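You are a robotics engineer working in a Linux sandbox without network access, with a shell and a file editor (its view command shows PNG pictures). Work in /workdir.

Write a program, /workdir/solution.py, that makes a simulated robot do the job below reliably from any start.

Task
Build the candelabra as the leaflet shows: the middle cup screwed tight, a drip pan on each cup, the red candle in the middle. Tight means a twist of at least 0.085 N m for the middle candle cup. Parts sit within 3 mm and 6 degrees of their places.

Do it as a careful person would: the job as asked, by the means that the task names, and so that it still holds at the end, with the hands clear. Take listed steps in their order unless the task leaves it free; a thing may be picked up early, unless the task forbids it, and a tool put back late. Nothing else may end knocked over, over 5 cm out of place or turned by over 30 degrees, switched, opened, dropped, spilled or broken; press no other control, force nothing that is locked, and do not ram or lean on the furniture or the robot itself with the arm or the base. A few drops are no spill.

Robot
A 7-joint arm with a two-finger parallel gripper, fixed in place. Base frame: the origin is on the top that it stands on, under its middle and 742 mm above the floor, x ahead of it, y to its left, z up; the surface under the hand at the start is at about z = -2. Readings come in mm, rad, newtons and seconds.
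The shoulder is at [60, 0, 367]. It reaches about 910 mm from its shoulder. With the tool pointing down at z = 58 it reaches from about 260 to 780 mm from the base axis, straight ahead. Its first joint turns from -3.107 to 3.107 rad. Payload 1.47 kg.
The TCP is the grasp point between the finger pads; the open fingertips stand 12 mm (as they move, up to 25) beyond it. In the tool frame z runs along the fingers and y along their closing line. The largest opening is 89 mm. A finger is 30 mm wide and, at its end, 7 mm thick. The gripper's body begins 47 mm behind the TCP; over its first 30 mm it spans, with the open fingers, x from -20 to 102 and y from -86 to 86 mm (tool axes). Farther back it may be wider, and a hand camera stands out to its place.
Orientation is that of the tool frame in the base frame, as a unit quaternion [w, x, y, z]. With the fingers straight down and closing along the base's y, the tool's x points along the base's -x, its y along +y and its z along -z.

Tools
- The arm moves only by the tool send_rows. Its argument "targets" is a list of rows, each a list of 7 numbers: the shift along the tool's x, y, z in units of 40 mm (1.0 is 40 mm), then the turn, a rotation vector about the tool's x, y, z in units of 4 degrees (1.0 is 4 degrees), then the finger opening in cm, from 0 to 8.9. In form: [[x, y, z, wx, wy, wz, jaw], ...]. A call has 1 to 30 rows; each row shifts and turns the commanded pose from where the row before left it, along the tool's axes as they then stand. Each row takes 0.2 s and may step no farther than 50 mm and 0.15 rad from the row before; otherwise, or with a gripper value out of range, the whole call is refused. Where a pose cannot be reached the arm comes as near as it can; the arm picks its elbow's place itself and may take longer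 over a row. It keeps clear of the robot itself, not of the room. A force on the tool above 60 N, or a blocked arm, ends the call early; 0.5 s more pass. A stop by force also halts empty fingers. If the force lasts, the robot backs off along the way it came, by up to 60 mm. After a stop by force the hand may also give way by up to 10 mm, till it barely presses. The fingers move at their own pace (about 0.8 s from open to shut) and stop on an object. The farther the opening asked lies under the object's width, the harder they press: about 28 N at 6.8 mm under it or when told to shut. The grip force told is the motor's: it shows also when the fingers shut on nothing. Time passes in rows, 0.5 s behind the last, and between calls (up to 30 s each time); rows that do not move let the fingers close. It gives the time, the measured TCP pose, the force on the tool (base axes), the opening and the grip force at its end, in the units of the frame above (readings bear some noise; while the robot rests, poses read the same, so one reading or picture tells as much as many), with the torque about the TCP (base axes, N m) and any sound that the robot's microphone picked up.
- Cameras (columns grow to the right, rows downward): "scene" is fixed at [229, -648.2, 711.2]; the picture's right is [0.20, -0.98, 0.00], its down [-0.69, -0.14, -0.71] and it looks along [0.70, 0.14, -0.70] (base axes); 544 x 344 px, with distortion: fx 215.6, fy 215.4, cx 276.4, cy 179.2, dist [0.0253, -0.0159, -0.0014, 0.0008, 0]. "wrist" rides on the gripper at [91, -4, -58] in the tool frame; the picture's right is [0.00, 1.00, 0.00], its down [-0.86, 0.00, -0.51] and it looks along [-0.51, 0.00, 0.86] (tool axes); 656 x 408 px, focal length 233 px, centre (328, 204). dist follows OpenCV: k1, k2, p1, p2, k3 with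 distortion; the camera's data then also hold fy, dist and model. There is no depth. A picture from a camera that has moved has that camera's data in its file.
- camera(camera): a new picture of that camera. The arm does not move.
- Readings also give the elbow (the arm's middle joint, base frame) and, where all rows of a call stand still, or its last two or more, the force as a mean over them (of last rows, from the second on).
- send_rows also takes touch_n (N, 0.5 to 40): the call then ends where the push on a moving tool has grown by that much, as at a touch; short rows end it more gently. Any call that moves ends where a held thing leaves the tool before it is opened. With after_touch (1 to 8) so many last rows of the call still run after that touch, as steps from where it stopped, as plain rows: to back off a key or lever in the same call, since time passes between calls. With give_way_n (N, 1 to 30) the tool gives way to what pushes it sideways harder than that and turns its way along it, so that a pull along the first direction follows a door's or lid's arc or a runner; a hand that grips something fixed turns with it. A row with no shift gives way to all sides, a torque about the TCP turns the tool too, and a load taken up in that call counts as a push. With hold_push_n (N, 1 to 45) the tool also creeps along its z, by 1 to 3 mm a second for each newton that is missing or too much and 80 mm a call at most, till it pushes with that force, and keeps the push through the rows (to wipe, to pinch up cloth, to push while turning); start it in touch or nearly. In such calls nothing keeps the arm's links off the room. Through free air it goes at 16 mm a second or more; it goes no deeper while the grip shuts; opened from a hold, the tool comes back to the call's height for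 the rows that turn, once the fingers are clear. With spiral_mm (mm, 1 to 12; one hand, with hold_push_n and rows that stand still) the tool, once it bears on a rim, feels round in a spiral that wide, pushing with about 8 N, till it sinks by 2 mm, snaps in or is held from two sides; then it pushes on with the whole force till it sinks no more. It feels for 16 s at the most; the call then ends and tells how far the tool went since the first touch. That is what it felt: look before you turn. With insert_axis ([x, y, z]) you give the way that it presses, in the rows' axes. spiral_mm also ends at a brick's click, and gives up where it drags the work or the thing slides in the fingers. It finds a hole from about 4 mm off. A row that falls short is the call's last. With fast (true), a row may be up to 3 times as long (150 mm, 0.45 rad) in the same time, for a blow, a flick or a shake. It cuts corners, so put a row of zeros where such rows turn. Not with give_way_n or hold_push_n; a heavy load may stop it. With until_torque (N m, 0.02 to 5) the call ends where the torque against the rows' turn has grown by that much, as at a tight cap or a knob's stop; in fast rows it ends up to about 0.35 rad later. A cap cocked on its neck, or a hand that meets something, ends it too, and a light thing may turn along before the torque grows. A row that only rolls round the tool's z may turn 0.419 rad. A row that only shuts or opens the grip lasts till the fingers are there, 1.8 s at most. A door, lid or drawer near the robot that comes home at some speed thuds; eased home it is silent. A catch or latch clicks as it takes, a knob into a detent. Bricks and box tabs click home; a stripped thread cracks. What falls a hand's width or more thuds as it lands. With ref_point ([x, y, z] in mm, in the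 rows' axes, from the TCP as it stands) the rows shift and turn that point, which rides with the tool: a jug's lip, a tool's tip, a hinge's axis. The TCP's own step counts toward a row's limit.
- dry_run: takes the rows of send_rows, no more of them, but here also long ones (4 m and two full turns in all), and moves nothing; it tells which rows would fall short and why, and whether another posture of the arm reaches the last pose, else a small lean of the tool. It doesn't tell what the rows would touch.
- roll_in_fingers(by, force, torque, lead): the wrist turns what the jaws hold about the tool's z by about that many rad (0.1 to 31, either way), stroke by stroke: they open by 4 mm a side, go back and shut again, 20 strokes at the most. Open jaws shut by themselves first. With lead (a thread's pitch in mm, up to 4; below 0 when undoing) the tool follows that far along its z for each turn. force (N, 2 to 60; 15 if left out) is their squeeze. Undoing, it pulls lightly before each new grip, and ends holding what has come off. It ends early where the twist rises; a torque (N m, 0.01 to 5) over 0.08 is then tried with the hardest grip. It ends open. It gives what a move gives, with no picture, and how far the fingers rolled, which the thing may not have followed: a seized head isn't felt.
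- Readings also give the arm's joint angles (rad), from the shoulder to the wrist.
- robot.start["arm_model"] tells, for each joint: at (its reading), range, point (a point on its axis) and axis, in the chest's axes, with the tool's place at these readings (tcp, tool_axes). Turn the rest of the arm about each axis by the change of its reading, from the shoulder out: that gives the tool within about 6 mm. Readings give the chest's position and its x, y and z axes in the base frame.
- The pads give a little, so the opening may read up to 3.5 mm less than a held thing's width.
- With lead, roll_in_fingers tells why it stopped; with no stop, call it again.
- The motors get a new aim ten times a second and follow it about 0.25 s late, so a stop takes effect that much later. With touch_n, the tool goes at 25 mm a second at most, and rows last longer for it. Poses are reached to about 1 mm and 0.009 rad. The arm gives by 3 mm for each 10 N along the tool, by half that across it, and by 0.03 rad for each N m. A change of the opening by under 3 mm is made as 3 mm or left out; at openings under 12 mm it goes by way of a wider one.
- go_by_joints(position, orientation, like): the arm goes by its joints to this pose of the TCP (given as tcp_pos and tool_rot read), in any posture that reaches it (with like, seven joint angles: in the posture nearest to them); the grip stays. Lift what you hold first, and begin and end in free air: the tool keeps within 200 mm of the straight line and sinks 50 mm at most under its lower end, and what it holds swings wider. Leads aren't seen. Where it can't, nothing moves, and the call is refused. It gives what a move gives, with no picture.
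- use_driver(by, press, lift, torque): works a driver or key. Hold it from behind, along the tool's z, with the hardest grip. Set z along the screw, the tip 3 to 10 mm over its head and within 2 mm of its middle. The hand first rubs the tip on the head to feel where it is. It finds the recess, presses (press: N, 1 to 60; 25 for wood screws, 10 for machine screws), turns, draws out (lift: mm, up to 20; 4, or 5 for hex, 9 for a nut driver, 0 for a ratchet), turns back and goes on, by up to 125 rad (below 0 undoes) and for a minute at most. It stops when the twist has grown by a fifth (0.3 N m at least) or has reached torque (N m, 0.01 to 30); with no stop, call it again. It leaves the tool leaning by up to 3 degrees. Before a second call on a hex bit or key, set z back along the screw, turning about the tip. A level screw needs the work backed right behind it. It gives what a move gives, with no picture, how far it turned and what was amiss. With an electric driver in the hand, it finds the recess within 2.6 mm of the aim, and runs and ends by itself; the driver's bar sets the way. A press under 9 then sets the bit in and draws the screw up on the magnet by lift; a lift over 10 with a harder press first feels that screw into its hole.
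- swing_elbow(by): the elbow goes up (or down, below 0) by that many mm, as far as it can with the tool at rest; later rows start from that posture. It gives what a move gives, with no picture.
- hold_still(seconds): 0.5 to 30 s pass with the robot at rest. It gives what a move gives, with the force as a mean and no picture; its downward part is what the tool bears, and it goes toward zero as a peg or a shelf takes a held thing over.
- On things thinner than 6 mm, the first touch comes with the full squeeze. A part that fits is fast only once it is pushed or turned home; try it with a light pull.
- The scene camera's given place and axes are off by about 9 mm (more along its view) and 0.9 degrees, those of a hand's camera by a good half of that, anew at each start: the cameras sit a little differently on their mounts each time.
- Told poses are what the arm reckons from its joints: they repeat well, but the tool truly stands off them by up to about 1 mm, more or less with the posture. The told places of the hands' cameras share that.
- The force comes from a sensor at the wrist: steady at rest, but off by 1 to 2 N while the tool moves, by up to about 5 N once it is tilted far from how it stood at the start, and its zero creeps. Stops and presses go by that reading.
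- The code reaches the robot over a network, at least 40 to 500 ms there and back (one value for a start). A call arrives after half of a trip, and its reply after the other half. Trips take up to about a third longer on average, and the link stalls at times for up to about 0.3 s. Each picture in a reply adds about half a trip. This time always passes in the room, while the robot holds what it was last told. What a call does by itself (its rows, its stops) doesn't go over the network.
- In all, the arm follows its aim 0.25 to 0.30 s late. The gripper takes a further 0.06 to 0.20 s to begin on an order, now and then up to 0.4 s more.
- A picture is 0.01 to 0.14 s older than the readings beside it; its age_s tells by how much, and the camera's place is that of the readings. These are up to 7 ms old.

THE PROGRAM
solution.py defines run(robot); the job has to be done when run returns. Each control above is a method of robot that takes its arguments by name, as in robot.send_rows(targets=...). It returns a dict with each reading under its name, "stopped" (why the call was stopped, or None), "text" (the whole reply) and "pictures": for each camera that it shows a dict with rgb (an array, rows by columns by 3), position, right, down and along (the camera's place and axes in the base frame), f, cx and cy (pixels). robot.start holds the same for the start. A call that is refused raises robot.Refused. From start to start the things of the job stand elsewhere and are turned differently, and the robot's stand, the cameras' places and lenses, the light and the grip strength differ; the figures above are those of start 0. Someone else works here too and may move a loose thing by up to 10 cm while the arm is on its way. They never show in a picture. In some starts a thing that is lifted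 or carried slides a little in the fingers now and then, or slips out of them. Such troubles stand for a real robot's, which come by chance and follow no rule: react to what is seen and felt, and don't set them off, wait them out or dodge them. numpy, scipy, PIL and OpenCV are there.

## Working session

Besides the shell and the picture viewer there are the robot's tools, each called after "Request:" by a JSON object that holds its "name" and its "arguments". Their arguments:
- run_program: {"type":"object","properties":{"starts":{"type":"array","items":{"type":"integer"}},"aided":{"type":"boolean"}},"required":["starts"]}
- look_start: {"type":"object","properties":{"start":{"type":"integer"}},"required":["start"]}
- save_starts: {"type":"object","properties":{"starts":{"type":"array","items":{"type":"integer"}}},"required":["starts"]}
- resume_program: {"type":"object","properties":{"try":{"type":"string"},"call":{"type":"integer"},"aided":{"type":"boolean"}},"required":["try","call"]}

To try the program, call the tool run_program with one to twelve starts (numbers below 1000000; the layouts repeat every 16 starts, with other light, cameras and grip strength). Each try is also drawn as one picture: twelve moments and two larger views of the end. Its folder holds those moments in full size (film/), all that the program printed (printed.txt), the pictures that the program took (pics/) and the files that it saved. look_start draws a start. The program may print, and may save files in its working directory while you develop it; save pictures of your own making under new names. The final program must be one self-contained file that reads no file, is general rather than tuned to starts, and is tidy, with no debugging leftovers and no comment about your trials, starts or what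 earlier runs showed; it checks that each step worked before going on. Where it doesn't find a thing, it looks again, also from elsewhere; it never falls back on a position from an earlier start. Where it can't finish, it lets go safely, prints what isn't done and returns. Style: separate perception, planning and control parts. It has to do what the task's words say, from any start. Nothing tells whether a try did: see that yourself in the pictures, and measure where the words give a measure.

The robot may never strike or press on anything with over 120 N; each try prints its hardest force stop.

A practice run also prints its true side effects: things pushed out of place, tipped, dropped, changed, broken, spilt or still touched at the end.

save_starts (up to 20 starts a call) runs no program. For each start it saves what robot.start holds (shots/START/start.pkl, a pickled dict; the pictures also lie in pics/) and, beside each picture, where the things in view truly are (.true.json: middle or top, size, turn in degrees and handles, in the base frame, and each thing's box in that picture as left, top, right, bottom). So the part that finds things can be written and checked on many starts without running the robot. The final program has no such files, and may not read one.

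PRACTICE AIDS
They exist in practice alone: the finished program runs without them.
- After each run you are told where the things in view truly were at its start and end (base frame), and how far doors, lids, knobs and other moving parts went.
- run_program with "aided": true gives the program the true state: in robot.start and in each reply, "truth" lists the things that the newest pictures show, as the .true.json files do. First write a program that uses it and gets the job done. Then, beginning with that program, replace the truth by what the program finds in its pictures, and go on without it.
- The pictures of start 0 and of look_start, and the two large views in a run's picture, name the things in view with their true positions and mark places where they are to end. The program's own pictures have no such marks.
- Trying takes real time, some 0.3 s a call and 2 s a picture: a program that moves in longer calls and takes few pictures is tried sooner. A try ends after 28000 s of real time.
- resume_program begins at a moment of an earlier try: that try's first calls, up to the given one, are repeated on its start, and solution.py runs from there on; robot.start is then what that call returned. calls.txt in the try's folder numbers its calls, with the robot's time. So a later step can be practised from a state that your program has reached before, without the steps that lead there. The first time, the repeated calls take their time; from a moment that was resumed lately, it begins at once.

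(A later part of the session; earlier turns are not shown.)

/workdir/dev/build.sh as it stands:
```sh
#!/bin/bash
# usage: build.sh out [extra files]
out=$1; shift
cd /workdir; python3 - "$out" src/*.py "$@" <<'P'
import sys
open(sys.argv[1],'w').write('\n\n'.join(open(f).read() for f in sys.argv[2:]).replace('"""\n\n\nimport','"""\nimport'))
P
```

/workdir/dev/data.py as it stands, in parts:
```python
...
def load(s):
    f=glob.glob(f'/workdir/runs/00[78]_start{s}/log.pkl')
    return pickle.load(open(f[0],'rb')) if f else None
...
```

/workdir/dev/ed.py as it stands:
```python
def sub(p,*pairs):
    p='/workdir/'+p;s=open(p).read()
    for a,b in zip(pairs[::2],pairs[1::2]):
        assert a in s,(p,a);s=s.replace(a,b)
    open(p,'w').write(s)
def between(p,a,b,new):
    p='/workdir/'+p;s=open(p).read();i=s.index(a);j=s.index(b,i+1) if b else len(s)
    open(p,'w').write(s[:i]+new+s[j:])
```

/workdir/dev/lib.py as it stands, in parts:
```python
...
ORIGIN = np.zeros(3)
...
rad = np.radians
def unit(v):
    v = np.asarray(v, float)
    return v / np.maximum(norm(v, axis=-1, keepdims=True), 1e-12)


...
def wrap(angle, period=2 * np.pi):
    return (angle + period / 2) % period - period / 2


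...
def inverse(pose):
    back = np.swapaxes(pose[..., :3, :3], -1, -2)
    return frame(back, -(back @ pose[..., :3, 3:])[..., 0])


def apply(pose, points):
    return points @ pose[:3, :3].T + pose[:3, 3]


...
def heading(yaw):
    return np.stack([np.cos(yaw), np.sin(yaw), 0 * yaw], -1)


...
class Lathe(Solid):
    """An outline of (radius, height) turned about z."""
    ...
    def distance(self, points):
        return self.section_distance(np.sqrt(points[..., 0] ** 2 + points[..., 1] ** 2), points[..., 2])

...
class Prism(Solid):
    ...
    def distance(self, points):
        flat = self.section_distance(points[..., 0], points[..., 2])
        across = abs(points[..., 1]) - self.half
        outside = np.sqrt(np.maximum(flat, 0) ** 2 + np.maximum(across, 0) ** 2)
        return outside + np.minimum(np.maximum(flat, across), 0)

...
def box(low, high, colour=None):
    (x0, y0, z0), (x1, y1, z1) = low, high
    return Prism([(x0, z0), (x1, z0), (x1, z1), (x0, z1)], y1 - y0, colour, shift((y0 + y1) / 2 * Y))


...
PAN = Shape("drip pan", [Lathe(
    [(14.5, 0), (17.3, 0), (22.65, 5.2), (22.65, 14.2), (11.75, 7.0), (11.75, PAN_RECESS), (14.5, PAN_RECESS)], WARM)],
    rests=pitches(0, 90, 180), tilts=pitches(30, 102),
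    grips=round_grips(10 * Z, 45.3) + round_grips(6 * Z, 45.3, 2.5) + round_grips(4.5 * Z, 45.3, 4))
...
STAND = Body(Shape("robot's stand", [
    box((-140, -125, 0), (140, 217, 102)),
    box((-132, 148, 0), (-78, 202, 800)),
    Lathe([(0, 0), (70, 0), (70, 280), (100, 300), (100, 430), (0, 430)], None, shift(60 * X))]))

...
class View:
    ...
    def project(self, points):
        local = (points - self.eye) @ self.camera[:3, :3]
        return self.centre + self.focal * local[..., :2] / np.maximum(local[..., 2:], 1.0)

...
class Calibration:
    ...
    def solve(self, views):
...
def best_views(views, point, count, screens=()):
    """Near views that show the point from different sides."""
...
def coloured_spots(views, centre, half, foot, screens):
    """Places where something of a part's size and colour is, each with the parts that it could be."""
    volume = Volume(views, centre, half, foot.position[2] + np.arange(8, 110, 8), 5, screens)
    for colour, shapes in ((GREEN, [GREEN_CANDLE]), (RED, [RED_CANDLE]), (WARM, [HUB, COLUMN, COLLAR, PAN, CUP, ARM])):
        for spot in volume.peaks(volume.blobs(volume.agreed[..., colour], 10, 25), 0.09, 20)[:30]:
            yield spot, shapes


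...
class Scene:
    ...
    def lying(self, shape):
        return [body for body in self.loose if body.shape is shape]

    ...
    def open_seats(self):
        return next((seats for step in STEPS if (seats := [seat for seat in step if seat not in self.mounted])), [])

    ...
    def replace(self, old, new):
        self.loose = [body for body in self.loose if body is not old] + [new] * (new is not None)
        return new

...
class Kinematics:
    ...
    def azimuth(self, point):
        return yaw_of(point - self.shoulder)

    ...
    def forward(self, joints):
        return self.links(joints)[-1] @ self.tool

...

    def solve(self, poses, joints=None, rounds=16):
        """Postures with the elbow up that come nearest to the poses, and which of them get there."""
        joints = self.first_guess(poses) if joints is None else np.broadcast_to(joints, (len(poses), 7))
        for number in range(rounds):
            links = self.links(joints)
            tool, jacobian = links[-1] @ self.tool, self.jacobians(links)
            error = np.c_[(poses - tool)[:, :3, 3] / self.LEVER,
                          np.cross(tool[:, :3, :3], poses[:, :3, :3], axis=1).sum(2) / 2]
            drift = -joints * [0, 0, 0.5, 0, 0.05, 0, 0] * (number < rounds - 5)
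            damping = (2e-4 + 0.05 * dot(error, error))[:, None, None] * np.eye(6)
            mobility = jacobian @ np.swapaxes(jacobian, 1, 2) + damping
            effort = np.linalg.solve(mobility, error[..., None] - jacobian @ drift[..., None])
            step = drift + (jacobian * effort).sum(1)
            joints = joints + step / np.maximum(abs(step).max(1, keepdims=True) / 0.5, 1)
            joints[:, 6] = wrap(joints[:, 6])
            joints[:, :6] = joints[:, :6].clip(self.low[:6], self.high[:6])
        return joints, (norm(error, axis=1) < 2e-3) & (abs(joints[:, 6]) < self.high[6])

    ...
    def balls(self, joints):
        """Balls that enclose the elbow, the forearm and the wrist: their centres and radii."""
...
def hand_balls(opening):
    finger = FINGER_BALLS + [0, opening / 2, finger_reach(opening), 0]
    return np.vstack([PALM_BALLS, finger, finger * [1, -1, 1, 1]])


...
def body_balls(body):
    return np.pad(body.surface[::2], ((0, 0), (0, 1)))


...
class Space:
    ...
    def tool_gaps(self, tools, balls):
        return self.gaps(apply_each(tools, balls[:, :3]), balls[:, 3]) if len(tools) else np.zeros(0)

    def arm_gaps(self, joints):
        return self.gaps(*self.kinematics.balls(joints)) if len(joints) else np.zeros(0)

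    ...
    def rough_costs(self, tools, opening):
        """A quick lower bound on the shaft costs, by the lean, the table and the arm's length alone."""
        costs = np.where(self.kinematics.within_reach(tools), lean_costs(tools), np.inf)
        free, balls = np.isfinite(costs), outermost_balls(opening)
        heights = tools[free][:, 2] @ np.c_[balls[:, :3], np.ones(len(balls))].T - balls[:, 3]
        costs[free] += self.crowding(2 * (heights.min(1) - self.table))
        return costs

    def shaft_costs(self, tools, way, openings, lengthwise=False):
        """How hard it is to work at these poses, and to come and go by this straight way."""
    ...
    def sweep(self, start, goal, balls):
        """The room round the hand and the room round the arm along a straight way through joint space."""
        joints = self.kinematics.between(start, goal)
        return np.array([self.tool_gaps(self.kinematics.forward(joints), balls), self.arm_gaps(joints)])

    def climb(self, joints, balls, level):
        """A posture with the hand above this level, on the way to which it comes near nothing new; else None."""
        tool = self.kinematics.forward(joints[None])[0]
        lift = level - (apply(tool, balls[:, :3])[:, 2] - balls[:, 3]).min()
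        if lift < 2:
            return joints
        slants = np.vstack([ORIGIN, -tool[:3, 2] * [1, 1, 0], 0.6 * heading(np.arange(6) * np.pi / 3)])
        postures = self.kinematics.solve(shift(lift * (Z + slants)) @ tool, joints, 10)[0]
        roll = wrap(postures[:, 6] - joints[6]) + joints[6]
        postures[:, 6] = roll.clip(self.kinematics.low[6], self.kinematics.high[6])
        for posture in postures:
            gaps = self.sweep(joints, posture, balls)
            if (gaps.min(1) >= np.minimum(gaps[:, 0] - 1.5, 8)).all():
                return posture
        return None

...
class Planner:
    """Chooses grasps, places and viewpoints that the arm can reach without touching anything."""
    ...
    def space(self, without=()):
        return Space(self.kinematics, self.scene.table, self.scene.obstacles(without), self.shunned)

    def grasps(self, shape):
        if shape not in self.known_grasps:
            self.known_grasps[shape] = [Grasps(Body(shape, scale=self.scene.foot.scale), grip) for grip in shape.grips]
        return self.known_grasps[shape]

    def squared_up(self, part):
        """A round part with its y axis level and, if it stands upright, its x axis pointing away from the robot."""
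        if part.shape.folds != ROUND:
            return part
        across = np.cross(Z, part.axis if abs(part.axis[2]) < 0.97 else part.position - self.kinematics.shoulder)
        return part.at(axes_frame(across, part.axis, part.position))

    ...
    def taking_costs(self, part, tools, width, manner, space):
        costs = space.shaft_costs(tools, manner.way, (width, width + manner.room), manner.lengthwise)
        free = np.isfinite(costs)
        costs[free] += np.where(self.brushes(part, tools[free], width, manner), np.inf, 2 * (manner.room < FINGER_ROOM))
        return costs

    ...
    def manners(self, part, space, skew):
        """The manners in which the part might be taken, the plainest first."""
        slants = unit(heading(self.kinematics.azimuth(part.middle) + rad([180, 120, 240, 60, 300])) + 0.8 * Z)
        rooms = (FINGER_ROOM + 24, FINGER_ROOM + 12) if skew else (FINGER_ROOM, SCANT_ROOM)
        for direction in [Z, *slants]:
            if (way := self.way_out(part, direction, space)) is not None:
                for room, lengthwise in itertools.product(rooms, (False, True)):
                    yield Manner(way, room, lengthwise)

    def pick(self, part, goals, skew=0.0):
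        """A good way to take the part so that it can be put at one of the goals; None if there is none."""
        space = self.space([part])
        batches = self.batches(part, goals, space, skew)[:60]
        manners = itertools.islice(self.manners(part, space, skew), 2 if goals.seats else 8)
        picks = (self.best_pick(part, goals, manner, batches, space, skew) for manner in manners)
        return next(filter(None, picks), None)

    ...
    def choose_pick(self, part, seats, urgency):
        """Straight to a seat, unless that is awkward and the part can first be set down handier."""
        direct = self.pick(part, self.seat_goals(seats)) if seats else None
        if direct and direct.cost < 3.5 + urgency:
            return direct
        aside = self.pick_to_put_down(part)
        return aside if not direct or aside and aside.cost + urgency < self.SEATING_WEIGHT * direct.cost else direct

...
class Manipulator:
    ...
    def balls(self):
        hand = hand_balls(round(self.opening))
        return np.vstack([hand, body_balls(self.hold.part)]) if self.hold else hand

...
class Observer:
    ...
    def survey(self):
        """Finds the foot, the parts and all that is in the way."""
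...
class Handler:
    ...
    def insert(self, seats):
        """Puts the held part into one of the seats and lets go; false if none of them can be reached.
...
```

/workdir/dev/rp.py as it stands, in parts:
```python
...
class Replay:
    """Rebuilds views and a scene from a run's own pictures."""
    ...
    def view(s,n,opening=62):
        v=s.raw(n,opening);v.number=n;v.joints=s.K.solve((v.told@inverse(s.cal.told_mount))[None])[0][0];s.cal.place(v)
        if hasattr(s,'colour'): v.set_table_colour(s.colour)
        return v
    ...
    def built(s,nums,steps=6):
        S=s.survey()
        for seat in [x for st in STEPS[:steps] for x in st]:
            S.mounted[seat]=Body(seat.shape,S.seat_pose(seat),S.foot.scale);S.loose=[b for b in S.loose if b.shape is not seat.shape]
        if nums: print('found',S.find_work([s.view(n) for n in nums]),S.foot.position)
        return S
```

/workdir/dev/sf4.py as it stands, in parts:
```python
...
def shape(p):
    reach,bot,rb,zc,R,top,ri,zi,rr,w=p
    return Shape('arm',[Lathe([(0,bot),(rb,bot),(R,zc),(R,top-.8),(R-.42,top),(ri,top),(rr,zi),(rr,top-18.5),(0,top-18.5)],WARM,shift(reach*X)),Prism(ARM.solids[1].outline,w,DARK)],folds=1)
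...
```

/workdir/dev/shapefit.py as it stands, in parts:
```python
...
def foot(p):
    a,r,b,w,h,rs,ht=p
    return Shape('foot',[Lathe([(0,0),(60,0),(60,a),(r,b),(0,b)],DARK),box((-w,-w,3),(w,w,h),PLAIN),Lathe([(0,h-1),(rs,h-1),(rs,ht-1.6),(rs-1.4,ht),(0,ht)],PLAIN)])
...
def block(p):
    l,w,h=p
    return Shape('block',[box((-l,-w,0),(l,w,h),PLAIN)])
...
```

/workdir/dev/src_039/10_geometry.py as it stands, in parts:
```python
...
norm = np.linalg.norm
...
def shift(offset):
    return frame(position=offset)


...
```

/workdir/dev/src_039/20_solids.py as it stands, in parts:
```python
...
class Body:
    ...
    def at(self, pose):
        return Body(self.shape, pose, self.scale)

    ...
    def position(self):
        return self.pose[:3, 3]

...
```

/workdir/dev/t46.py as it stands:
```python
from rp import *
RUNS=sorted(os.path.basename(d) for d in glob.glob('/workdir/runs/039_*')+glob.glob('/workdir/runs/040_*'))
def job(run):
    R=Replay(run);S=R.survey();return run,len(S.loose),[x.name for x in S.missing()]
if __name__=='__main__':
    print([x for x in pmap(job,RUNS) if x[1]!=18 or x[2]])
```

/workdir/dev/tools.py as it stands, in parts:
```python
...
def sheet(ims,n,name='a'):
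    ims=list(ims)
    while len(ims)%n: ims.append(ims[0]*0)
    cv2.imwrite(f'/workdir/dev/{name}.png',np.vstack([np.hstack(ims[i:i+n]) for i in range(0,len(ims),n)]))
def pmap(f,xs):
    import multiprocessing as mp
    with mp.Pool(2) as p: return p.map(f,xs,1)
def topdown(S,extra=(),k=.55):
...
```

View /workdir/dev/a.png

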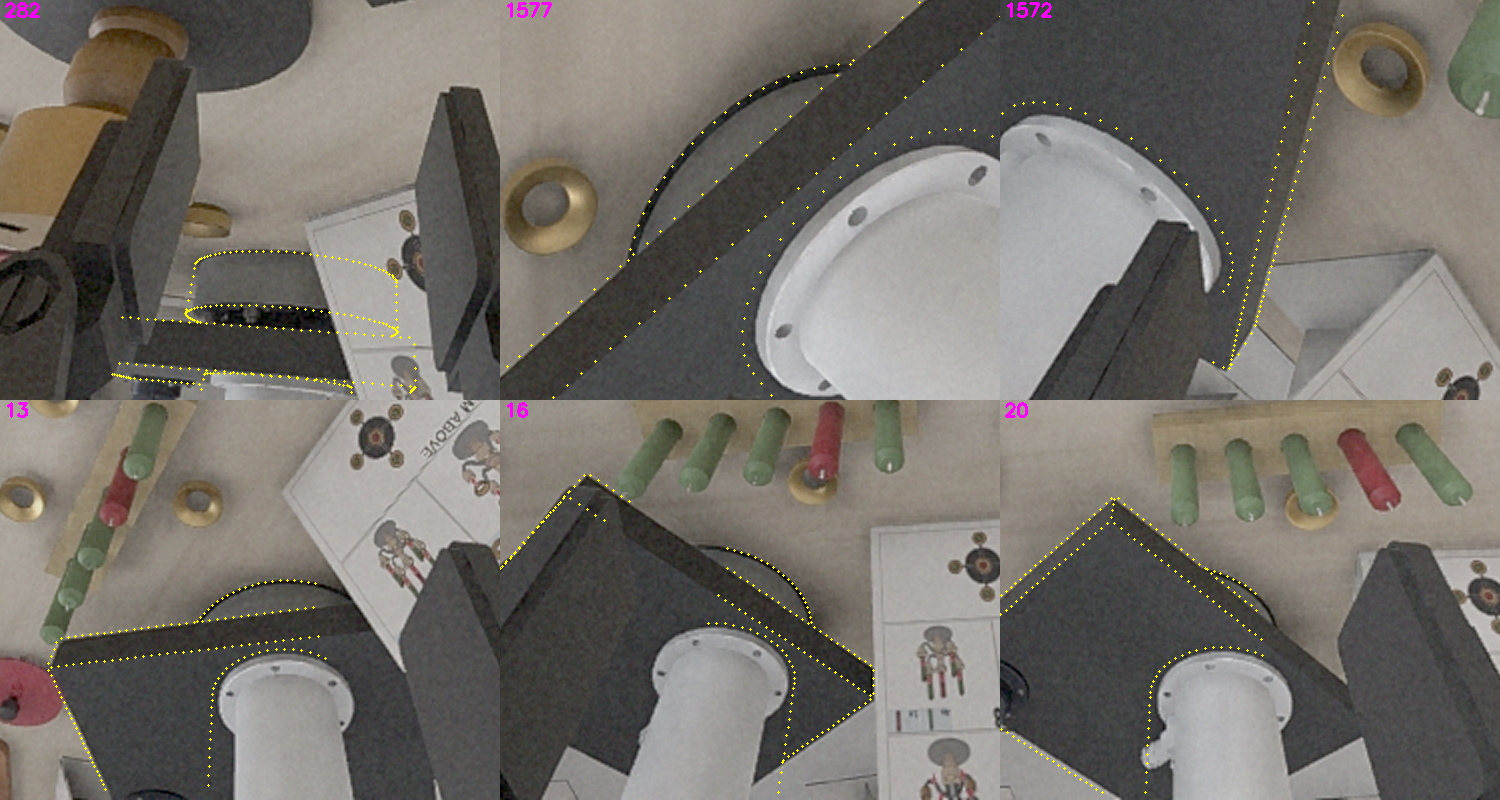

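```bash
cd /workdir && python3 - <<'E'
import sys;sys.path.insert(0,'dev')
from ed import *
sub('src/22_parts.py',"""    box((-140, -125, 0), (140, 217, 102)),
""","""    Lathe([(0, 0), (116, 0), (116, 68), (0, 68)]),
    box((-140, -125, 68), (140, 217, 102)),
""","Lathe([(0, 0), (70, 0), (70, 280)","Lathe([(0, 102), (70, 102), (70, 280)")
E
dev/build.sh dev/lib.py dev/debug.py && cd dev && cat > t50.py <<'E'
from rp import *
run=sys.argv[1]
R=Replay(run);S=R.survey(fresh=True)
for b in S.loose:
    if b.shape in (PAN,*CANDLES): print(b.shape.name,b.position)
print(S.foot.position,S.block.pose if S.block else None)
cv2.imwrite('a.png',topdown(S))
E
timeout 500 python3 t50.py 040_start78
```

```text
green candle [350.13  62.4    4.87]
green candle [272.94 125.54   5.43]
green candle [195.77 187.56   4.64]
green candle [234.13 156.74   5.29]
red candle [311.63  93.31   5.17]
drip pan [235.53  50.74  -0.16]
drip pan [393.79 303.19  -0.09]
drip pan [258.55 379.32  -1.4 ]
drip pan [383.41 154.36   0.49]
drip pan [275.14 228.78  -0.06]
[523.83   0.34  -0.55] [[ -0.78  -0.63   0.   273.03]
 [  0.63  -0.78   0.   124.74]
 [  0.     0.     1.    -0.55]
 [  0.     0.     0.     1.  ]]
```

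View /workdir/dev/a.png

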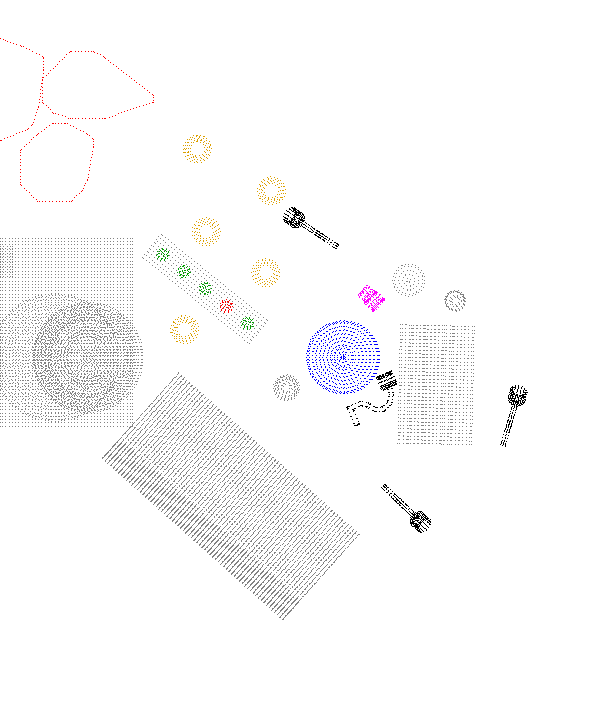

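```bash
cd /workdir/dev && sed -i "s/'ST',6/'ST',5/" t51.py; timeout 550 python3 t51.py 040_start78 "[(152,90),(235,51),(170,60),(190,90),(165,20),(200,20),(160,130)]"
```

```text
(152, 90) NONE 8
(235, 51) seat 4.3 z [-0.26  0.43 -0.87] way [ 0.  0. 60.] 16.0 False True True True 1
(170, 60) NONE 8
(190, 90) NONE 8
(165, 20) NONE 7
(200, 20) seat 4.5 z [-0.4   0.3  -0.87] way [ 0.  0. 60.] 16.0 False True True True 1
(160, 130) NONE 8
```

```bash
cd /workdir/dev && cat > t52.py <<'E'
from rp import *
run=sys.argv[1]
def test(xy):
    R=Replay(run);S=R.built([],5)
    near=min(S.lying(PAN),key=lambda b:norm(b.position[:2]-xy));S.replace(near,None)
    P=Planner(R.K,S);p=P.squared_up(near.at(shift([*xy,S.table])));S.loose.append(p)
    out=[str(xy)]
    for name,wo in (('all',[]),('no candles',[b for b in S.loose if b.shape in CANDLES])):
        sp=P.space([p,*wo])
        for g in P.grasps(PAN)[:2]:
            T=(p.pose@g.poses).reshape(-1,4,4);n0=len(T)
            T=T[np.isfinite(sp.rough_costs(T,g.width))];n1=len(T)
            T=T[sp.tool_gaps(T,hand_balls(g.width+7))>3];n2=len(T)
            if n2:
                J,ok=R.K.solve(T);ag=sp.arm_gaps(J);good=ok&(ag>9)
                out.append(f'{name} {n0} {n1} hand {n2} ik {ok.sum()} arm {good.sum()} zs '+str(np.unique(T[good][:,:3,2].round(1),axis=0)[:8].tolist()))
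                if not good.any(): out.append('   hand zs '+str(np.unique(T[:,:3,2].round(1),axis=0)[:8].tolist()))
            else: out.append(f'{name} {n0} {n1} hand 0')
    return '\n'.join(out)
if __name__=='__main__':
    for r in pmap(test,eval(sys.argv[2])): print(r)
E
timeout 550 python3 t52.py 040_start78 "[(152,90),(170,60),(190,90),(165,20),(160,130)]"; grep -n "ROUND" ../src/20_solids.py ../src/10_geometry.py
```

```text
(152, 90)
all 17280 1200 hand 9 ik 0 arm 0 zs []
   hand zs [[-0.7, 0.4, -0.5], [-0.7, 0.7, -0.3], [-0.6, 0.2, -0.8], [-0.6, 0.6, -0.5], [-0.5, 0.1, -0.9]]
all 17280 120 hand 0
no candles 17280 1200 hand 27 ik 2 arm 0 zs []
   hand zs [[-0.8, 0.0, -0.6], [-0.7, -0.4, -0.6], [-0.7, -0.2, -0.6], [-0.7, 0.2, -0.6], [-0.7, 0.4, -0.5], [-0.7, 0.7, -0.3], [-0.6, -0.2, -0.8], [-0.6, 0.0, -0.8]]
no candles 17280 120 hand 0
(170, 60)
all 17280 1200 hand 37 ik 12 arm 1 zs [[-0.5, 0.1, -0.9]]
all 17280 120 hand 0
no candles 17280 1200 hand 61 ik 16 arm 1 zs [[-0.5, 0.1, -0.9]]
no candles 17280 120 hand 0
(190, 90)
all 17280 1200 hand 5 ik 0 arm 0 zs []
   hand zs [[-0.5, 0.7, -0.5], [-0.4, 0.6, -0.6]]
all 17280 120 hand 0
no candles 17280 1200 hand 150 ik 42 arm 9 zs [[-0.3, -0.2, -0.9], [-0.3, -0.1, -0.9], [-0.3, -0.0, -0.9]]
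no candles 17280 120 hand 16 ik 0 arm 0 zs []
   hand zs [[-0.0, -0.0, -1.0]]
(165, 20)
all 17280 1200 hand 22 ik 9 arm 4 zs [[-0.5, -0.1, -0.9], [-0.5, 0.0, -0.9]]
all 17280 120 hand 0
no candles 17280 1200 hand 29 ik 9 arm 4 zs [[-0.5, -0.1, -0.9], [-0.5, 0.0, -0.9]]
no candles 17280 120 hand 0
(160, 130)
all 17280 1200 hand 0
all 17280 120 hand 0
no candles 17280 1200 hand 10 ik 5 arm 0 zs []
   hand zs [[-0.6, -0.2, -0.8], [-0.5, -0.2, -0.9], [-0.5, -0.1, -0.9], [-0.3, -0.0, -0.9]]
no candles 17280 120 hand 0
../src/20_solids.py:5:ROUND = 24
../src/20_solids.py:200:    def __init__(self, name, solids, marks=(), rests=(), tilts=(), grips=(), folds=ROUND):
```

```bash
cd /workdir/dev && cat > t53.py <<'E'
from rp import *
run=sys.argv[1]
for xy in eval(sys.argv[2]):
    R=Replay(run);S=R.built([],5);K=R.K
    near=min(S.lying(PAN),key=lambda b:norm(b.position[:2]-xy));S.replace(near,None)
    P=Planner(R.K,S);p=P.squared_up(near.at(shift([*xy,S.table])));S.loose.append(p)
    sp=P.space([p]);g=P.grasps(PAN)[0]
    T=(p.pose@g.poses).reshape(-1,4,4)
    T=T[np.isfinite(sp.rough_costs(T,g.width))]
    G=sp.tool_gaps(T,hand_balls(g.width+7));T=T[G>3];G=G[G>3]
    J,ok=K.solve(T,None,60);print(xy,K.low,K.high)
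    for t,j,o,gg in list(zip(T,J,ok,G))[:14]:
        c,r=K.balls(j[None]);d={b.shape.name:(b.distance(c[0])-r) for b in S.screens+[S.work]}
        print(t[:3,2],t[:3,0],round(gg),j,o,{k[:6]:(round(v.min()),int(v.argmin())) for k,v in d.items()})
E
timeout 550 python3 t53.py 040_start78 "[(152,90),(170,60)]"
```

```text
(152, 90) [-2.97 -1.94 -2.97  0.56 -2.97 -1.58 -2.97] [2.97 1.98 2.97 3.08 2.97 3.03 2.97]
[-0.66  0.67 -0.34] [-0.24  0.24  0.94] 4 [-0.31  0.8   0.05  2.53  0.56  1.04  3.07] False {"robot'": (111, 14), 'leafle': (24, 14), 'candel': (38, 16)}
[-0.66  0.67 -0.34] [-0.24  0.24  0.94] 3 [-0.31  0.81  0.05  2.54  0.56  1.03  3.06] False {"robot'": (109, 14), 'leafle': (24, 14), 'candel': (39, 16)}
[-0.74  0.44 -0.5 ] [-0.43  0.26  0.87] 9 [-0.06  0.66  0.05  2.61  0.54  0.92  3.1 ] False {"robot'": (114, 14), 'leafle': (84, 14), 'candel': (66, 16)}
[-0.74  0.44 -0.5 ] [-0.43  0.26  0.87] 8 [-0.06  0.66  0.05  2.62  0.55  0.92  3.09] False {"robot'": (112, 14), 'leafle': (84, 14), 'candel': (66, 16)}
[-0.6   0.62 -0.5 ] [-0.35  0.36  0.87] 4 [-0.22  0.67  0.06  2.68  0.7   0.86  3.02] False {"robot'": (81, 14), 'leafle': (45, 14), 'candel': (70, 16)}
[-0.74  0.44 -0.5 ] [-0.43  0.26  0.87] 4 [-0.05  0.67  0.05  2.62  0.56  0.91  3.08] False {"robot'": (108, 14), 'leafle': (83, 14), 'candel': (67, 16)}
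[-0.62  0.17 -0.77] [-0.74  0.21  0.64] 3 [0.28 0.39 0.05 2.84 0.65 0.61 3.07] False {"robot'": (47, 14), 'leafle': (125, 14), 'candel': (167, 15)}
[-0.62  0.17 -0.77] [-0.74  0.21  0.64] 3 [0.28 0.4  0.05 2.84 0.67 0.6  3.06] False {"robot'": (46, 14), 'leafle': (124, 14), 'candel': (167, 15)}
[-0.48  0.14 -0.87] [-0.83  0.23  0.5 ] 5 [0.44 0.31 0.05 2.95 0.91 0.43 2.98] False {"robot'": (0, 14), 'leafle': (130, 14), 'candel': (208, 15)}
(170, 60) [-2.97 -1.94 -2.97  0.56 -2.97 -1.58 -2.97] [2.97 1.98 2.97 3.08 2.97 3.03 2.97]
[-0.8   0.49 -0.34] [-0.29  0.18  0.94] 6 [-0.22  0.82  0.03  2.4   0.36  1.15  3.14] False {"robot'": (118, 1), 'leafle': (57, 14), 'candel': (13, 16)}
[-0.8   0.49 -0.34] [-0.29  0.18  0.94] 4 [-0.22  0.82  0.03  2.4   0.36  1.14  3.14] False {"robot'": (118, 1), 'leafle': (57, 14), 'candel': (12, 16)}
[-0.74  0.45 -0.5 ] [-0.43  0.26  0.87] 11 [-0.18  0.66  0.04  2.56  0.41  0.97  3.13] False {"robot'": (120, 1), 'leafle': (69, 14), 'candel': (54, 16)}
[-0.74  0.45 -0.5 ] [-0.43  0.26  0.87] 8 [-0.17  0.67  0.04  2.56  0.42  0.96  3.12] False {"robot'": (120, 1), 'leafle': (68, 14), 'candel': (54, 16)}
[-0.74  0.45 -0.5 ] [-0.43  0.26  0.87] 4 [-0.17  0.67  0.04  2.57  0.42  0.95  3.12] False {"robot'": (120, 1), 'leafle': (67, 14), 'candel': (53, 16)}
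[-0.65  0.4  -0.64] [-0.55  0.34  0.77] 11 [-0.11  0.52  0.04  2.71  0.5   0.78  3.11] False {"robot'": (94, 4), 'leafle': (78, 14), 'candel': (97, 16)}
[-0.73  0.22 -0.64] [-0.62  0.18  0.77] 8 [0.04 0.53 0.03 2.67 0.36 0.82 3.14] False {"robot'": (106, 4), 'leafle': (115, 14), 'candel': (103, 15)}
[-0.65  0.4  -0.64] [-0.55  0.34  0.77] 8 [-0.11  0.53  0.04  2.71  0.51  0.78  3.1 ] False {"robot'": (93, 4), 'leafle': (77, 14), 'candel': (96, 16)}
[-0.73  0.22 -0.64] [-0.62  0.18  0.77] 8 [0.04 0.54 0.03 2.67 0.36 0.81 3.13] False {"robot'": (105, 4), 'leafle': (114, 14), 'candel': (103, 15)}
[-0.55  0.34 -0.77] [-0.65  0.4   0.64] 5 [-0.02  0.41  0.05  2.84  0.64  0.6   3.07] False {"robot'": (50, 14), 'leafle': (84, 14), 'candel': (133, 16)}
[-0.62  0.18 -0.77] [-0.73  0.22  0.64] 5 [0.1  0.42 0.04 2.81 0.45 0.62 3.11] False {"robot'": (69, 14), 'leafle': (108, 14), 'candel': (144, 15)}
[-0.55  0.34 -0.77] [-0.65  0.4   0.64] 10 [-0.    0.39  0.05  2.85  0.65  0.6   3.07] False {"robot'": (43, 14), 'leafle': (84, 14), 'candel': (138, 16)}
[-0.62  0.18 -0.77] [-0.73  0.22  0.64] 8 [0.11 0.4  0.04 2.82 0.46 0.62 3.11] False {"robot'": (64, 14), 'leafle': (109, 14), 'candel': (148, 15)}
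[-0.64  0.02 -0.77] [-0.77  0.02  0.64] 4 [0.23 0.41 0.03 2.79 0.29 0.64 3.13] False {"robot'": (74, 3), 'leafle': (136, 14), 'candel': (145, 14)}
```

```bash
cd /workdir && python3 - <<'E'
import sys;sys.path.insert(0,'dev')
from ed import *
sub('src/40_kinematics.py',"""            drift = -joints * [0, 0, 0.5, 0, 0.05, 0, 0] * (number < rounds - 5)
""","""            drift = self.easing(joints) * (number < rounds - 5)
""","""    def solve(self, poses""",'''    def easing(self, joints):
        """The way in which the arm would rather move: the elbow up, unless the last joint is near its end."""
        drift = -joints * [0, 0, 0.5, 0, 0.05, 0, 0]
        drift[:, 6] = 3 * (joints[:, 6].clip(self.low[6] + 0.15, self.high[6] - 0.15) - joints[:, 6])
        return drift

    def solve(self, poses''')
sub('src/44_grasps.py',"rad([180, 120, 240, 60, 300])","rad([180, 120, 240, 60, 300, 0])",
"manners = itertools.islice(self.manners(part, space, skew), 2 if goals.seats else 8)","manners = itertools.islice(self.manners(part, space, skew), 2 if goals.seats else 8 if skew else None)")
E
dev/build.sh dev/lib.py dev/debug.py && cd dev && timeout 100 python3 t53.py 040_start78 "[(152,90)]"; timeout 450 python3 t51.py 040_start78 "[(152,90),(235,51),(170,60),(190,90),(165,20),(200,20),(160,130)]"
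```

```text
(152, 90) [-2.97 -1.94 -2.97  0.56 -2.97 -1.58 -2.97] [2.97 1.98 2.97 3.08 2.97 3.03 2.97]
[-0.66  0.67 -0.34] [-0.24  0.24  0.94] 4 [ 0.03  0.83 -0.2   2.51  0.77  1.18  2.89] True {"robot'": (118, 1), 'leafle': (39, 14), 'candel': (23, 16)}
[-0.66  0.67 -0.34] [-0.24  0.24  0.94] 3 [ 0.03  0.83 -0.19  2.51  0.77  1.18  2.89] True {"robot'": (118, 14), 'leafle': (39, 14), 'candel': (24, 16)}
[-0.74  0.44 -0.5 ] [-0.43  0.26  0.87] 9 [ 0.32  0.69 -0.25  2.59  0.76  1.06  2.92] True {"robot'": (116, 14), 'leafle': (101, 14), 'candel': (56, 16)}
[-0.74  0.44 -0.5 ] [-0.43  0.26  0.87] 8 [ 0.32  0.69 -0.24  2.59  0.77  1.05  2.91] True {"robot'": (114, 14), 'leafle': (100, 14), 'candel': (56, 16)}
[-0.6   0.62 -0.5 ] [-0.35  0.36  0.87] 4 [ 0.07  0.68 -0.16  2.66  0.87  0.98  2.89] True {"robot'": (84, 14), 'leafle': (56, 14), 'candel': (59, 16)}
[-0.74  0.44 -0.5 ] [-0.43  0.26  0.87] 4 [ 0.31  0.7  -0.23  2.59  0.78  1.04  2.91] True {"robot'": (111, 14), 'leafle': (99, 14), 'candel': (57, 16)}
[-0.62  0.17 -0.77] [-0.74  0.21  0.64] 3 [-0.31  0.45  0.47  2.88  0.19  0.51 -2.88] True {"robot'": (48, 3), 'leafle': (103, 14), 'candel': (158, 14)}
[-0.62  0.17 -0.77] [-0.74  0.21  0.64] 3 [-0.31  0.46  0.47  2.88  0.18  0.49 -2.88] True {"robot'": (47, 3), 'leafle': (101, 14), 'candel': (158, 14)}
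[-0.48  0.14 -0.87] [-0.83  0.23  0.5 ] 5 [ 0.65  0.32 -0.12  2.93  1.01  0.49  2.91] True {"robot'": (1, 14), 'leafle': (135, 14), 'candel': (206, 16)}
(152, 90) aside 16.5 z [-0.66  0.67 -0.34] way [ 45.1  -12.7   37.48] 7.0 False True True False 9
(235, 51) seat 4.3 z [-0.26  0.43 -0.87] way [ 0.  0. 60.] 16.0 False True True True 1
(170, 60) aside 10.5 z [-0.48  0.14 -0.87] way [ -1.23 -46.84  37.48] 16.0 False True True True 8
(190, 90) NONE 13
(165, 20) NONE 10
(200, 20) seat 4.5 z [-0.4   0.3  -0.87] way [ 0.  0. 60.] 16.0 False True True True 0
(160, 130) NONE 9
```

```bash
cd /workdir/dev && cat > t54.py <<'E'
from rp import *
run=sys.argv[1];xy=eval(sys.argv[2])
R=Replay(run);S=R.built([],5);K=R.K
near=min(S.lying(PAN),key=lambda b:norm(b.position[:2]-xy));S.replace(near,None)
P=Planner(R.K,S);p=P.squared_up(near.at(shift([*xy,S.table])));S.loose.append(p)
sp=P.space([p]);g=P.grasps(PAN)[0]
T=(p.pose@g.poses).reshape(-1,4,4);T=T[np.isfinite(sp.rough_costs(T,g.width))]
T=T[sp.tool_gaps(T,hand_balls(g.width+7))>3]
for m in P.manners(p,sp,0):
    c=P.taking_costs(p,T,g.width,m,sp);c0=sp.shaft_costs(T,m.way,(g.width,g.width+m.room),m.lengthwise)
    print(m.way,m.room,m.lengthwise,np.isfinite(c0).sum(),np.isfinite(c).sum(),c.min().round(1),T[c.argmin(),:3,2])
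pick=P.choose_pick(p,S.open_seats(),1)
if pick:
    tool=pick.pose@pick.grasp;n,_=K.solve(tool[None]);S.replace(p,None);far,ok=K.solve(shift(pick.manner.way)@tool[None],n)
    balls=np.vstack([hand_balls(45),body_balls(p.at(inverse(tool)@pick.pose))]);sp=P.space();joints=far[0];print(joints)
    tool=K.forward(far)[0];lift=S.skyline+15-(apply(tool,balls[:,:3])[:,2]-balls[:,3]).min()
    slants=np.vstack([ORIGIN,-tool[:3,2]*[1,1,0],0.6*heading(np.arange(6)*np.pi/3)])
    po,ok=K.solve(shift(lift*(Z+slants))@tool,joints,10)
    for s,q,o in zip(slants,po,ok):
        q=q.copy();q[6]=np.clip(wrap(q[6]-joints[6])+joints[6],K.low[6],K.high[6]);G=sp.sweep(joints,q,balls);print(s,q,o,G[:,0],G.min(1),G[:,-1])
E
timeout 200 python3 t54.py 040_start78 "(152,90)"; timeout 200 python3 t54.py 040_start78 "(165,20)"
```

```text
[ 11.55 -45.41  37.48] 16.0 False 0 0 inf [-0.66  0.67 -0.34]
[ 11.55 -45.41  37.48] 16.0 True 0 0 inf [-0.66  0.67 -0.34]
[ 11.55 -45.41  37.48] 7.0 False 0 0 inf [-0.66  0.67 -0.34]
[ 11.55 -45.41  37.48] 7.0 True 0 0 inf [-0.66  0.67 -0.34]
[-11.55  45.41  37.48] 16.0 False 0 0 inf [-0.66  0.67 -0.34]
[-11.55  45.41  37.48] 16.0 True 0 0 inf [-0.66  0.67 -0.34]
[-11.55  45.41  37.48] 7.0 False 0 0 inf [-0.66  0.67 -0.34]
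[-11.55  45.41  37.48] 7.0 True 0 0 inf [-0.66  0.67 -0.34]
[ 45.1  -12.7   37.48] 16.0 False 0 0 inf [-0.66  0.67 -0.34]
[ 45.1  -12.7   37.48] 16.0 True 0 0 inf [-0.66  0.67 -0.34]
[ 45.1  -12.7   37.48] 7.0 False 1 1 7.2 [-0.66  0.67 -0.34]
[ 45.1  -12.7   37.48] 7.0 True 0 0 inf [-0.66  0.67 -0.34]
[33.55 32.7  37.48] 16.0 False 0 0 inf [-0.66  0.67 -0.34]
[33.55 32.7  37.48] 16.0 True 0 0 inf [-0.66  0.67 -0.34]
[33.55 32.7  37.48] 7.0 False 0 0 inf [-0.66  0.67 -0.34]
[33.55 32.7  37.48] 7.0 True 0 0 inf [-0.66  0.67 -0.34]
[ 0.16  0.73 -0.35  2.45  0.74  1.37  2.95]
[0. 0. 0.] [-0.13  0.11 -0.17  2.62  0.47  1.6   2.97] True [13.13 25.  ] [ 2.65 25.  ] [16.68 25.  ]
[ 0.66 -0.67  0.  ] [-0.51  0.43  0.05  2.13  0.31  1.78  2.97] True [13.13 25.  ] [-4.85 25.  ] [25. 25.]
[0.6 0.  0. ] [-0.19  0.32 -0.06  2.31  0.53  1.68  2.97] True [13.13 25.  ] [-17.51  25.  ] [25. 25.]
[0.3  0.52 0.  ] [ 0.04  0.18 -0.08  2.52  0.7   1.56  2.97] True [13.13 25.  ] [-9.21 25.  ] [25. 25.]
[-0.3   0.52  0.  ] [ 0.12 -0.05 -0.18  2.83  0.69  1.49  2.97] True [13.13 25.  ] [-0.56 25.  ] [ 6.73 25.  ]
[-0.6  0.   0. ] [-0.11 -0.13 -0.32  2.91  0.33  1.54  2.97] False [13.13 25.  ] [-64.88  25.  ] [-64.88  25.  ]
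[-0.3  -0.52  0.  ] [-0.4   0.1  -0.2   2.63  0.2   1.63  2.97] False [13.13 25.  ] [-9.26 25.  ] [-9.26 25.  ]
[ 0.3  -0.52  0.  ] [-0.41  0.29 -0.06  2.35  0.32  1.71  2.97] False [13.13 25.  ] [ 0.46 25.  ] [25. 25.]
[  0.   0. 115.] 16.0 False 0 0 inf [-0.16  0.06 -0.98]
[  0.   0. 115.] 16.0 True 0 0 inf [-0.16  0.06 -0.98]
[  0.   0. 115.] 7.0 False 0 0 inf [-0.16  0.06 -0.98]
[  0.   0. 115.] 7.0 True 0 0 inf [-0.16  0.06 -0.98]
[-15.52 -44.21  37.48] 16.0 False 0 0 inf [-0.16  0.06 -0.98]
[-15.52 -44.21  37.48] 16.0 True 0 0 inf [-0.16  0.06 -0.98]
[-15.52 -44.21  37.48] 7.0 False 0 0 inf [-0.16  0.06 -0.98]
[-15.52 -44.21  37.48] 7.0 True 0 0 inf [-0.16  0.06 -0.98]
[15.52 44.21 37.48] 16.0 False 0 0 inf [-0.16  0.06 -0.98]
[15.52 44.21 37.48] 16.0 True 0 0 inf [-0.16  0.06 -0.98]
[15.52 44.21 37.48] 7.0 False 0 0 inf [-0.16  0.06 -0.98]
[15.52 44.21 37.48] 7.0 True 0 0 inf [-0.16  0.06 -0.98]
[46.04  8.66 37.48] 16.0 False 0 0 inf [-0.16  0.06 -0.98]
[46.04  8.66 37.48] 16.0 True 0 0 inf [-0.16  0.06 -0.98]
[46.04  8.66 37.48] 7.0 False 0 0 inf [-0.16  0.06 -0.98]
[46.04  8.66 37.48] 7.0 True 0 0 inf [-0.16  0.06 -0.98]
```

```bash
cd /workdir && python3 - <<'E'
import sys;sys.path.insert(0,'dev')
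from ed import *
sub('src/44_grasps.py',"""        slants = unit(heading(self.kinematics.azimuth(part.middle) + rad([180, 120, 240, 60, 300, 0])) + 0.8 * Z)
""","""        sides = heading(self.kinematics.azimuth(part.middle) + rad([180, 120, 240, 60, 300, 0]))
""","for direction in [Z, *slants]:","for direction in [Z, *unit(sides + 0.8 * Z), *unit(sides + 2 * Z)]:")
sub('src/42_space.py',"""        slants = np.vstack([ORIGIN, -tool[:3, 2] * [1, 1, 0], 0.6 * heading(np.arange(6) * np.pi / 3)])
""","""        sides = heading(np.arange(6) * np.pi / 3)
        slants = np.vstack([ORIGIN, -tool[:3, 2] * [1, 1, 0], 0.6 * sides, 0.3 * sides, 0.12 * sides])
""")
E
dev/build.sh dev/lib.py dev/debug.py && cd dev && sed -i 's/S=R.survey();/S=R.survey(fresh=True);/' t46.py && time timeout 3000 python3 t46.py
```

```text
[('039_start57', 17, ['collar']), ('039_start66', 17, ['drip pan']), ('040_start67', 17, ['drip pan']), ('040_start72', 16, ['drip pan']), ('040_start82', 17, ['middle cup'])]
real	6m22.302s
user	12m29.561s
sys	0m2.965s
```

```bash
cd /workdir && cat src/30_view.py | sed -n 1,110p; sed -n '/def table_colour_round/,/^def /p' src/34_search.py; sed -n '/def coloured_spots/,$p' src/34_search.py; ls shots/66 shots/66/pics; head -c 700 shots/66/pics/*scene*.true.json
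```

```text
# =====================================================================================
# Perception
# =====================================================================================

OVEREXPOSED = 250


class View:
    """A picture of the wrist camera, and where the camera and the hand stood."""

    def __init__(self, picture, joints, opening):
        self.rgb, self.focal = picture["rgb"], picture["f"]
        self.centre = np.array([picture["cx"], picture["cy"]]) - 0.5
        self.told = axes_frame(picture["down"], picture["along"], picture["position"])
        self.joints, self.opening = joints, opening
        self.camera = self.tool = None
        self.table_colour = np.array([190.0, 175.0, 150.0])

    @property
    def eye(self):
        return self.camera[:3, 3]

    @cached_property
    def hand(self):
        return [fingers_at(self.tool, self.opening)]

    def project(self, points):
        local = (points - self.eye) @ self.camera[:3, :3]
        return self.centre + self.focal * local[..., :2] / np.maximum(local[..., 2:], 1.0)

    def directions(self, pixels):
        """The rays through the pixels, in the camera's axes."""
        return unit(np.insert((pixels - self.centre) / self.focal, 2, 1.0, axis=-1))

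    def frames(self, pixels, border=3):
        return (abs(pixels - self.centre) < self.centre - border).all(-1)

    def millimetres_per_pixel(self, point):
        return max(dot(point - self.eye, self.camera[:3, 2]), 40) / self.focal

    def hidden(self, points, bodies, depth=0.3):
        rays, lengths = unit(self.eye - points), norm(self.eye - points, axis=1)
        result = np.zeros(len(points), bool)
        for body in bodies:
            result |= body.crossed(points, rays, 0.5 + 3 * max(-depth, 0), lengths, depth)
        return result

    def uncovered(self, bodies):
        """An image that is 1 where neither the hand nor these bodies show."""
        mask = np.ones(self.rgb.shape[:2], np.uint8)
        for body in [*self.hand, *bodies]:
            for solid in body.shape.solids:
                points = body.point(apply(solid.pose, solid.surface(20)))
                points = points[dot(points - self.eye, self.camera[:3, 2]) > 15]
                if len(points):
                    cv2.fillConvexPoly(mask, cv2.convexHull(self.project(points).astype(np.int32)), 0)
        mask[[0, -1]] = mask[:, [0, -1]] = 0
        return cv2.erode(mask, np.ones((7, 7), np.uint8))

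    @cached_property
    def clear(self):
        return self.uncovered([])

    @cached_property
    def image(self):
        return cv2.GaussianBlur(self.rgb.astype(np.float32), (0, 0), 0.7)

    @cached_property
    def features(self):
        """The rays to distinctive spots, and how each spot looks."""
        sift = cv2.SIFT_create(1200, contrastThreshold=0.02, enable_precise_upscale=True)
        spots, looks = sift.detectAndCompute(cv2.cvtColor(self.rgb, cv2.COLOR_RGB2GRAY), self.clear)
        if not spots:
            return (), ()
        return self.directions(np.array([spot.pt for spot in spots])), unit(np.sqrt(looks)).astype(np.float32)

    def set_table_colour(self, colour):
        self.table_colour = colour
        vars(self).pop("colours", None)

    @cached_property
    def colours(self):
        """How well each pixel fits DARK, WARM, GREEN and RED, judged against the table's colour."""
        level = np.log((self.image + 8) / (self.table_colour + 8).astype(np.float32))
        warmth, redness = level[..., 0] - level[..., 2], level[..., 0] - level[..., 1]
        light = np.maximum(self.image[..., 0], self.image[..., 1])
        shade = light / np.percentile(light[::4, ::4], 80)
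        red = ramp(redness, 0.3, 0.55) * ramp(redness - 0.5 * warmth, 0.0, 0.15)
        green = ramp(-redness, 0.03, 0.1) * ramp(0.5 * warmth - redness, 0.04, 0.11) * (light < OVEREXPOSED)
        warm = ramp(warmth + 0.5 * redness, 0.14, 0.65)
        dark = ramp(shade, 0.68, 0.48) * ramp(warmth, 0.35, 0.15) * (1 - green)
        return cv2.merge([channel.astype(np.float32) for channel in (dark, warm, green, red)])

    def colour_at(self, pixels, colour):
        values = sample(self.colours, pixels)
        index = np.broadcast_to(np.minimum(colour, RED), values.shape[:-1])
        return np.take_along_axis(values, index[..., None], -1)[..., 0]


def sample(image, pixels):
    """The image interpolated at any array of pixel positions."""
    flat = pixels.reshape(-1, 2).astype(np.float32)
    count = len(flat)
    flat = np.concatenate([flat, np.zeros((256 - count % 256, 2), np.float32)]).reshape(-1, 256, 2)
    values = cv2.remap(image, flat.clip(-9, 9999), None, cv2.INTER_LINEAR, borderMode=cv2.BORDER_REPLICATE)
    return values.reshape(-1, *image.shape[2:])[:count].reshape(pixels.shape[:-1] + image.shape[2:])


class Outline:
    """The edges of a body that one view should show."""
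def table_colour_round(foot, views):
    """The table's colour round the foot, taken where the pictures are not overexposed."""
    points = foot.point(np.vstack([radius * heading(rad(np.arange(0, 360, 6))) for radius in (70, 85, 100, 115)]))
    colours = np.vstack([sample(view.image, view.project(points))[sample(view.clear, view.project(points)) > 0]
                         for view in views])
    usual = np.median(colours, 0)
    faithful = ((abs(colours - usual) < 0.2 * usual) & (colours < OVEREXPOSED)).all(1)
    return np.median(np.vstack([usual, colours[faithful]]), 0)


def find_rack(views, foot, screens):
def coloured_spots(views, centre, half, foot, screens):
    """Places where something of a part's size and colour is, each with the parts that it could be."""
    volume = Volume(views, centre, half, foot.position[2] + np.arange(8, 110, 8), 5, screens)
    for colour, shapes in ((GREEN, [GREEN_CANDLE]), (RED, [RED_CANDLE]), (WARM, [HUB, COLUMN, COLLAR, PAN, CUP, ARM])):
        for spot in volume.peaks(volume.blobs(volume.agreed[..., colour], 10, 25), 0.09, 20)[:30]:
            yield spot, shapes


def find_block(candles, views, foot, screens):
    """The block in which these upright candles stand."""
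    blocks = []
    feet = np.array([[*candle.middle[:2], foot.position[2]] for candle in candles])
    for a, b in itertools.combinations(feet, 2):
        for hole in BLOCK_HOLES:
            block = Body(BLOCK, shift(a) @ turn(yaw_of(b - a) * Z) @ shift(-foot.scale * hole[0] * X), foot.scale)
            filled = (cKDTree(block.point(BLOCK_HOLES)).query(feet)[0] < 9).sum()
            blocks.append((filled + norm(b - a) / 1000, block))
    most = max([2] + [filled for filled, _ in blocks])
    return likeliest([block for filled, block in blocks if filled == most], views, [*screens, *candles], 0)


def enclosure(points):
    """An upright prism round a cloud of points."""
    points = (points[:, None] + grid(*[(-6, 6)] * 3)).reshape(-1, 3)
    outline = cv2.convexHull(points[:, :2].astype(np.float32))[:, 0]
    return Body(Shape("clutter", [Prism(outline, 2 * points[:, 2].max(), None, turn(-np.pi / 2 * X))]))


def find_clutter(views, foot, screens, known):
    """The strongly coloured things that are no parts of the kit."""
    volume = Volume(views, foot.position, 650, foot.position[2] + np.arange(10, 101, 10), 10, screens)
    solid = volume.agreed[..., WARM:].max(-1) > 0.55
    points = volume.points[solid]
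    solid[solid] = cKDTree(np.vstack([body.surface[:, :2] for body in known])).query(points[:, :2])[0] > 15
    labels, count = ndimage.label(solid, np.ones((3, 3, 3)))
    clouds = (volume.points[labels == label + 1] for label in range(count))
    return [enclosure(cloud) for cloud in clouds if len(cloud) > 60]
shots/66:
pics
start.pkl

shots/66/pics:
000_scene.json
000_scene.png
000_scene.true.json
000_wrist.json
000_wrist.png
000_wrist.true.json
{"time_s": 0.0, "things": [{"name": "candelabra foot", "centre": [325.0, -273.0, 61.0], "size": [116.0, 116.0, 129.0], "yaw": 176.0, "tilt": 0, "foot_top_z": [-3.0, 125.0], "box": [200, 135, 233, 175]}, {"name": "wooden column", "centre": [506.0, -549.0, 17.0], "size": [33.0, 33.0, 40.0], "yaw": 15.0, "tilt": 0, "foot_top_z": [-3.0, 37.0], "box": [166, 111, 176, 124]}, {"name": "brass hub", "centre": [520.0, -369.0, 10.0], "size": [50.0, 50.0, 27.0], "yaw": -179.0, "tilt": 0, "foot_top_z": [-3.0, 24.0], "box": [154, 141, 171, 155]}, {"name": "candle arm", "centre": [204.0, -625.0, 26.0], "size": [88.0, 27.0, 58.0], "yaw": 118.0, "tilt": 52, "foot_top_z": [-26.0, 79.0], "box": [238, 90, 252, 
```

```bash
cd /workdir/dev && cat > t55.py <<'E'
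from rp import *
ims=[]
for run in ['039_start57','039_start66','040_start67','040_start72','040_start82']:
    R=Replay(run);S=R.survey();n=run.split('start')[1]
    T=[t for f in glob.glob(f'/workdir/shots/{n}/pics/*.true.json') for t in json.load(open(f))['things']]
    seen=set();V=[R.view(k,88.8) for k in R.nums[1:13]]
    spots=[s for s,_ in coloured_spots(V,S.foot.position,500,S.foot,S.screens)]
    for t in T:
        c=np.array(t['centre'])
        if any(w in t['name'] for w in('pan','collar','cup')) and tuple(c) not in seen and min(norm(b.middle-c) for b in S.loose)>12:
            seen.add(tuple(c));print(run,t['name'],c,t['tilt'],'nearest spot',round(min(norm(s-c) for s in spots)))
            for v in best_views(V,c,3,S.screens):
                p=v.project(c).astype(int).clip(40,[616,368]);im=cv2.resize(v.rgb[p[1]-40:p[1]+40,p[0]-40:p[0]+40,::-1],(240,240),interpolation=2);cv2.putText(im,n+t['name'],(4,16),0,.5,(255,0,255),1);ims.append(im)
sheet(ims,6)
E
timeout 500 python3 t55.py
```

```text
039_start57 flanged wooden collar [703.  62.   7.] 0 nearest spot 7
039_start66 drip pan [ 446. -182.    4.] 0 nearest spot 14
040_start67 drip pan [421. 265.   1.] 0 nearest spot 12
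040_start72 drip pan [452.   5.   4.] 0 nearest spot 17
040_start72 drip pan [494.  66.   4.] 0 nearest spot 14
```

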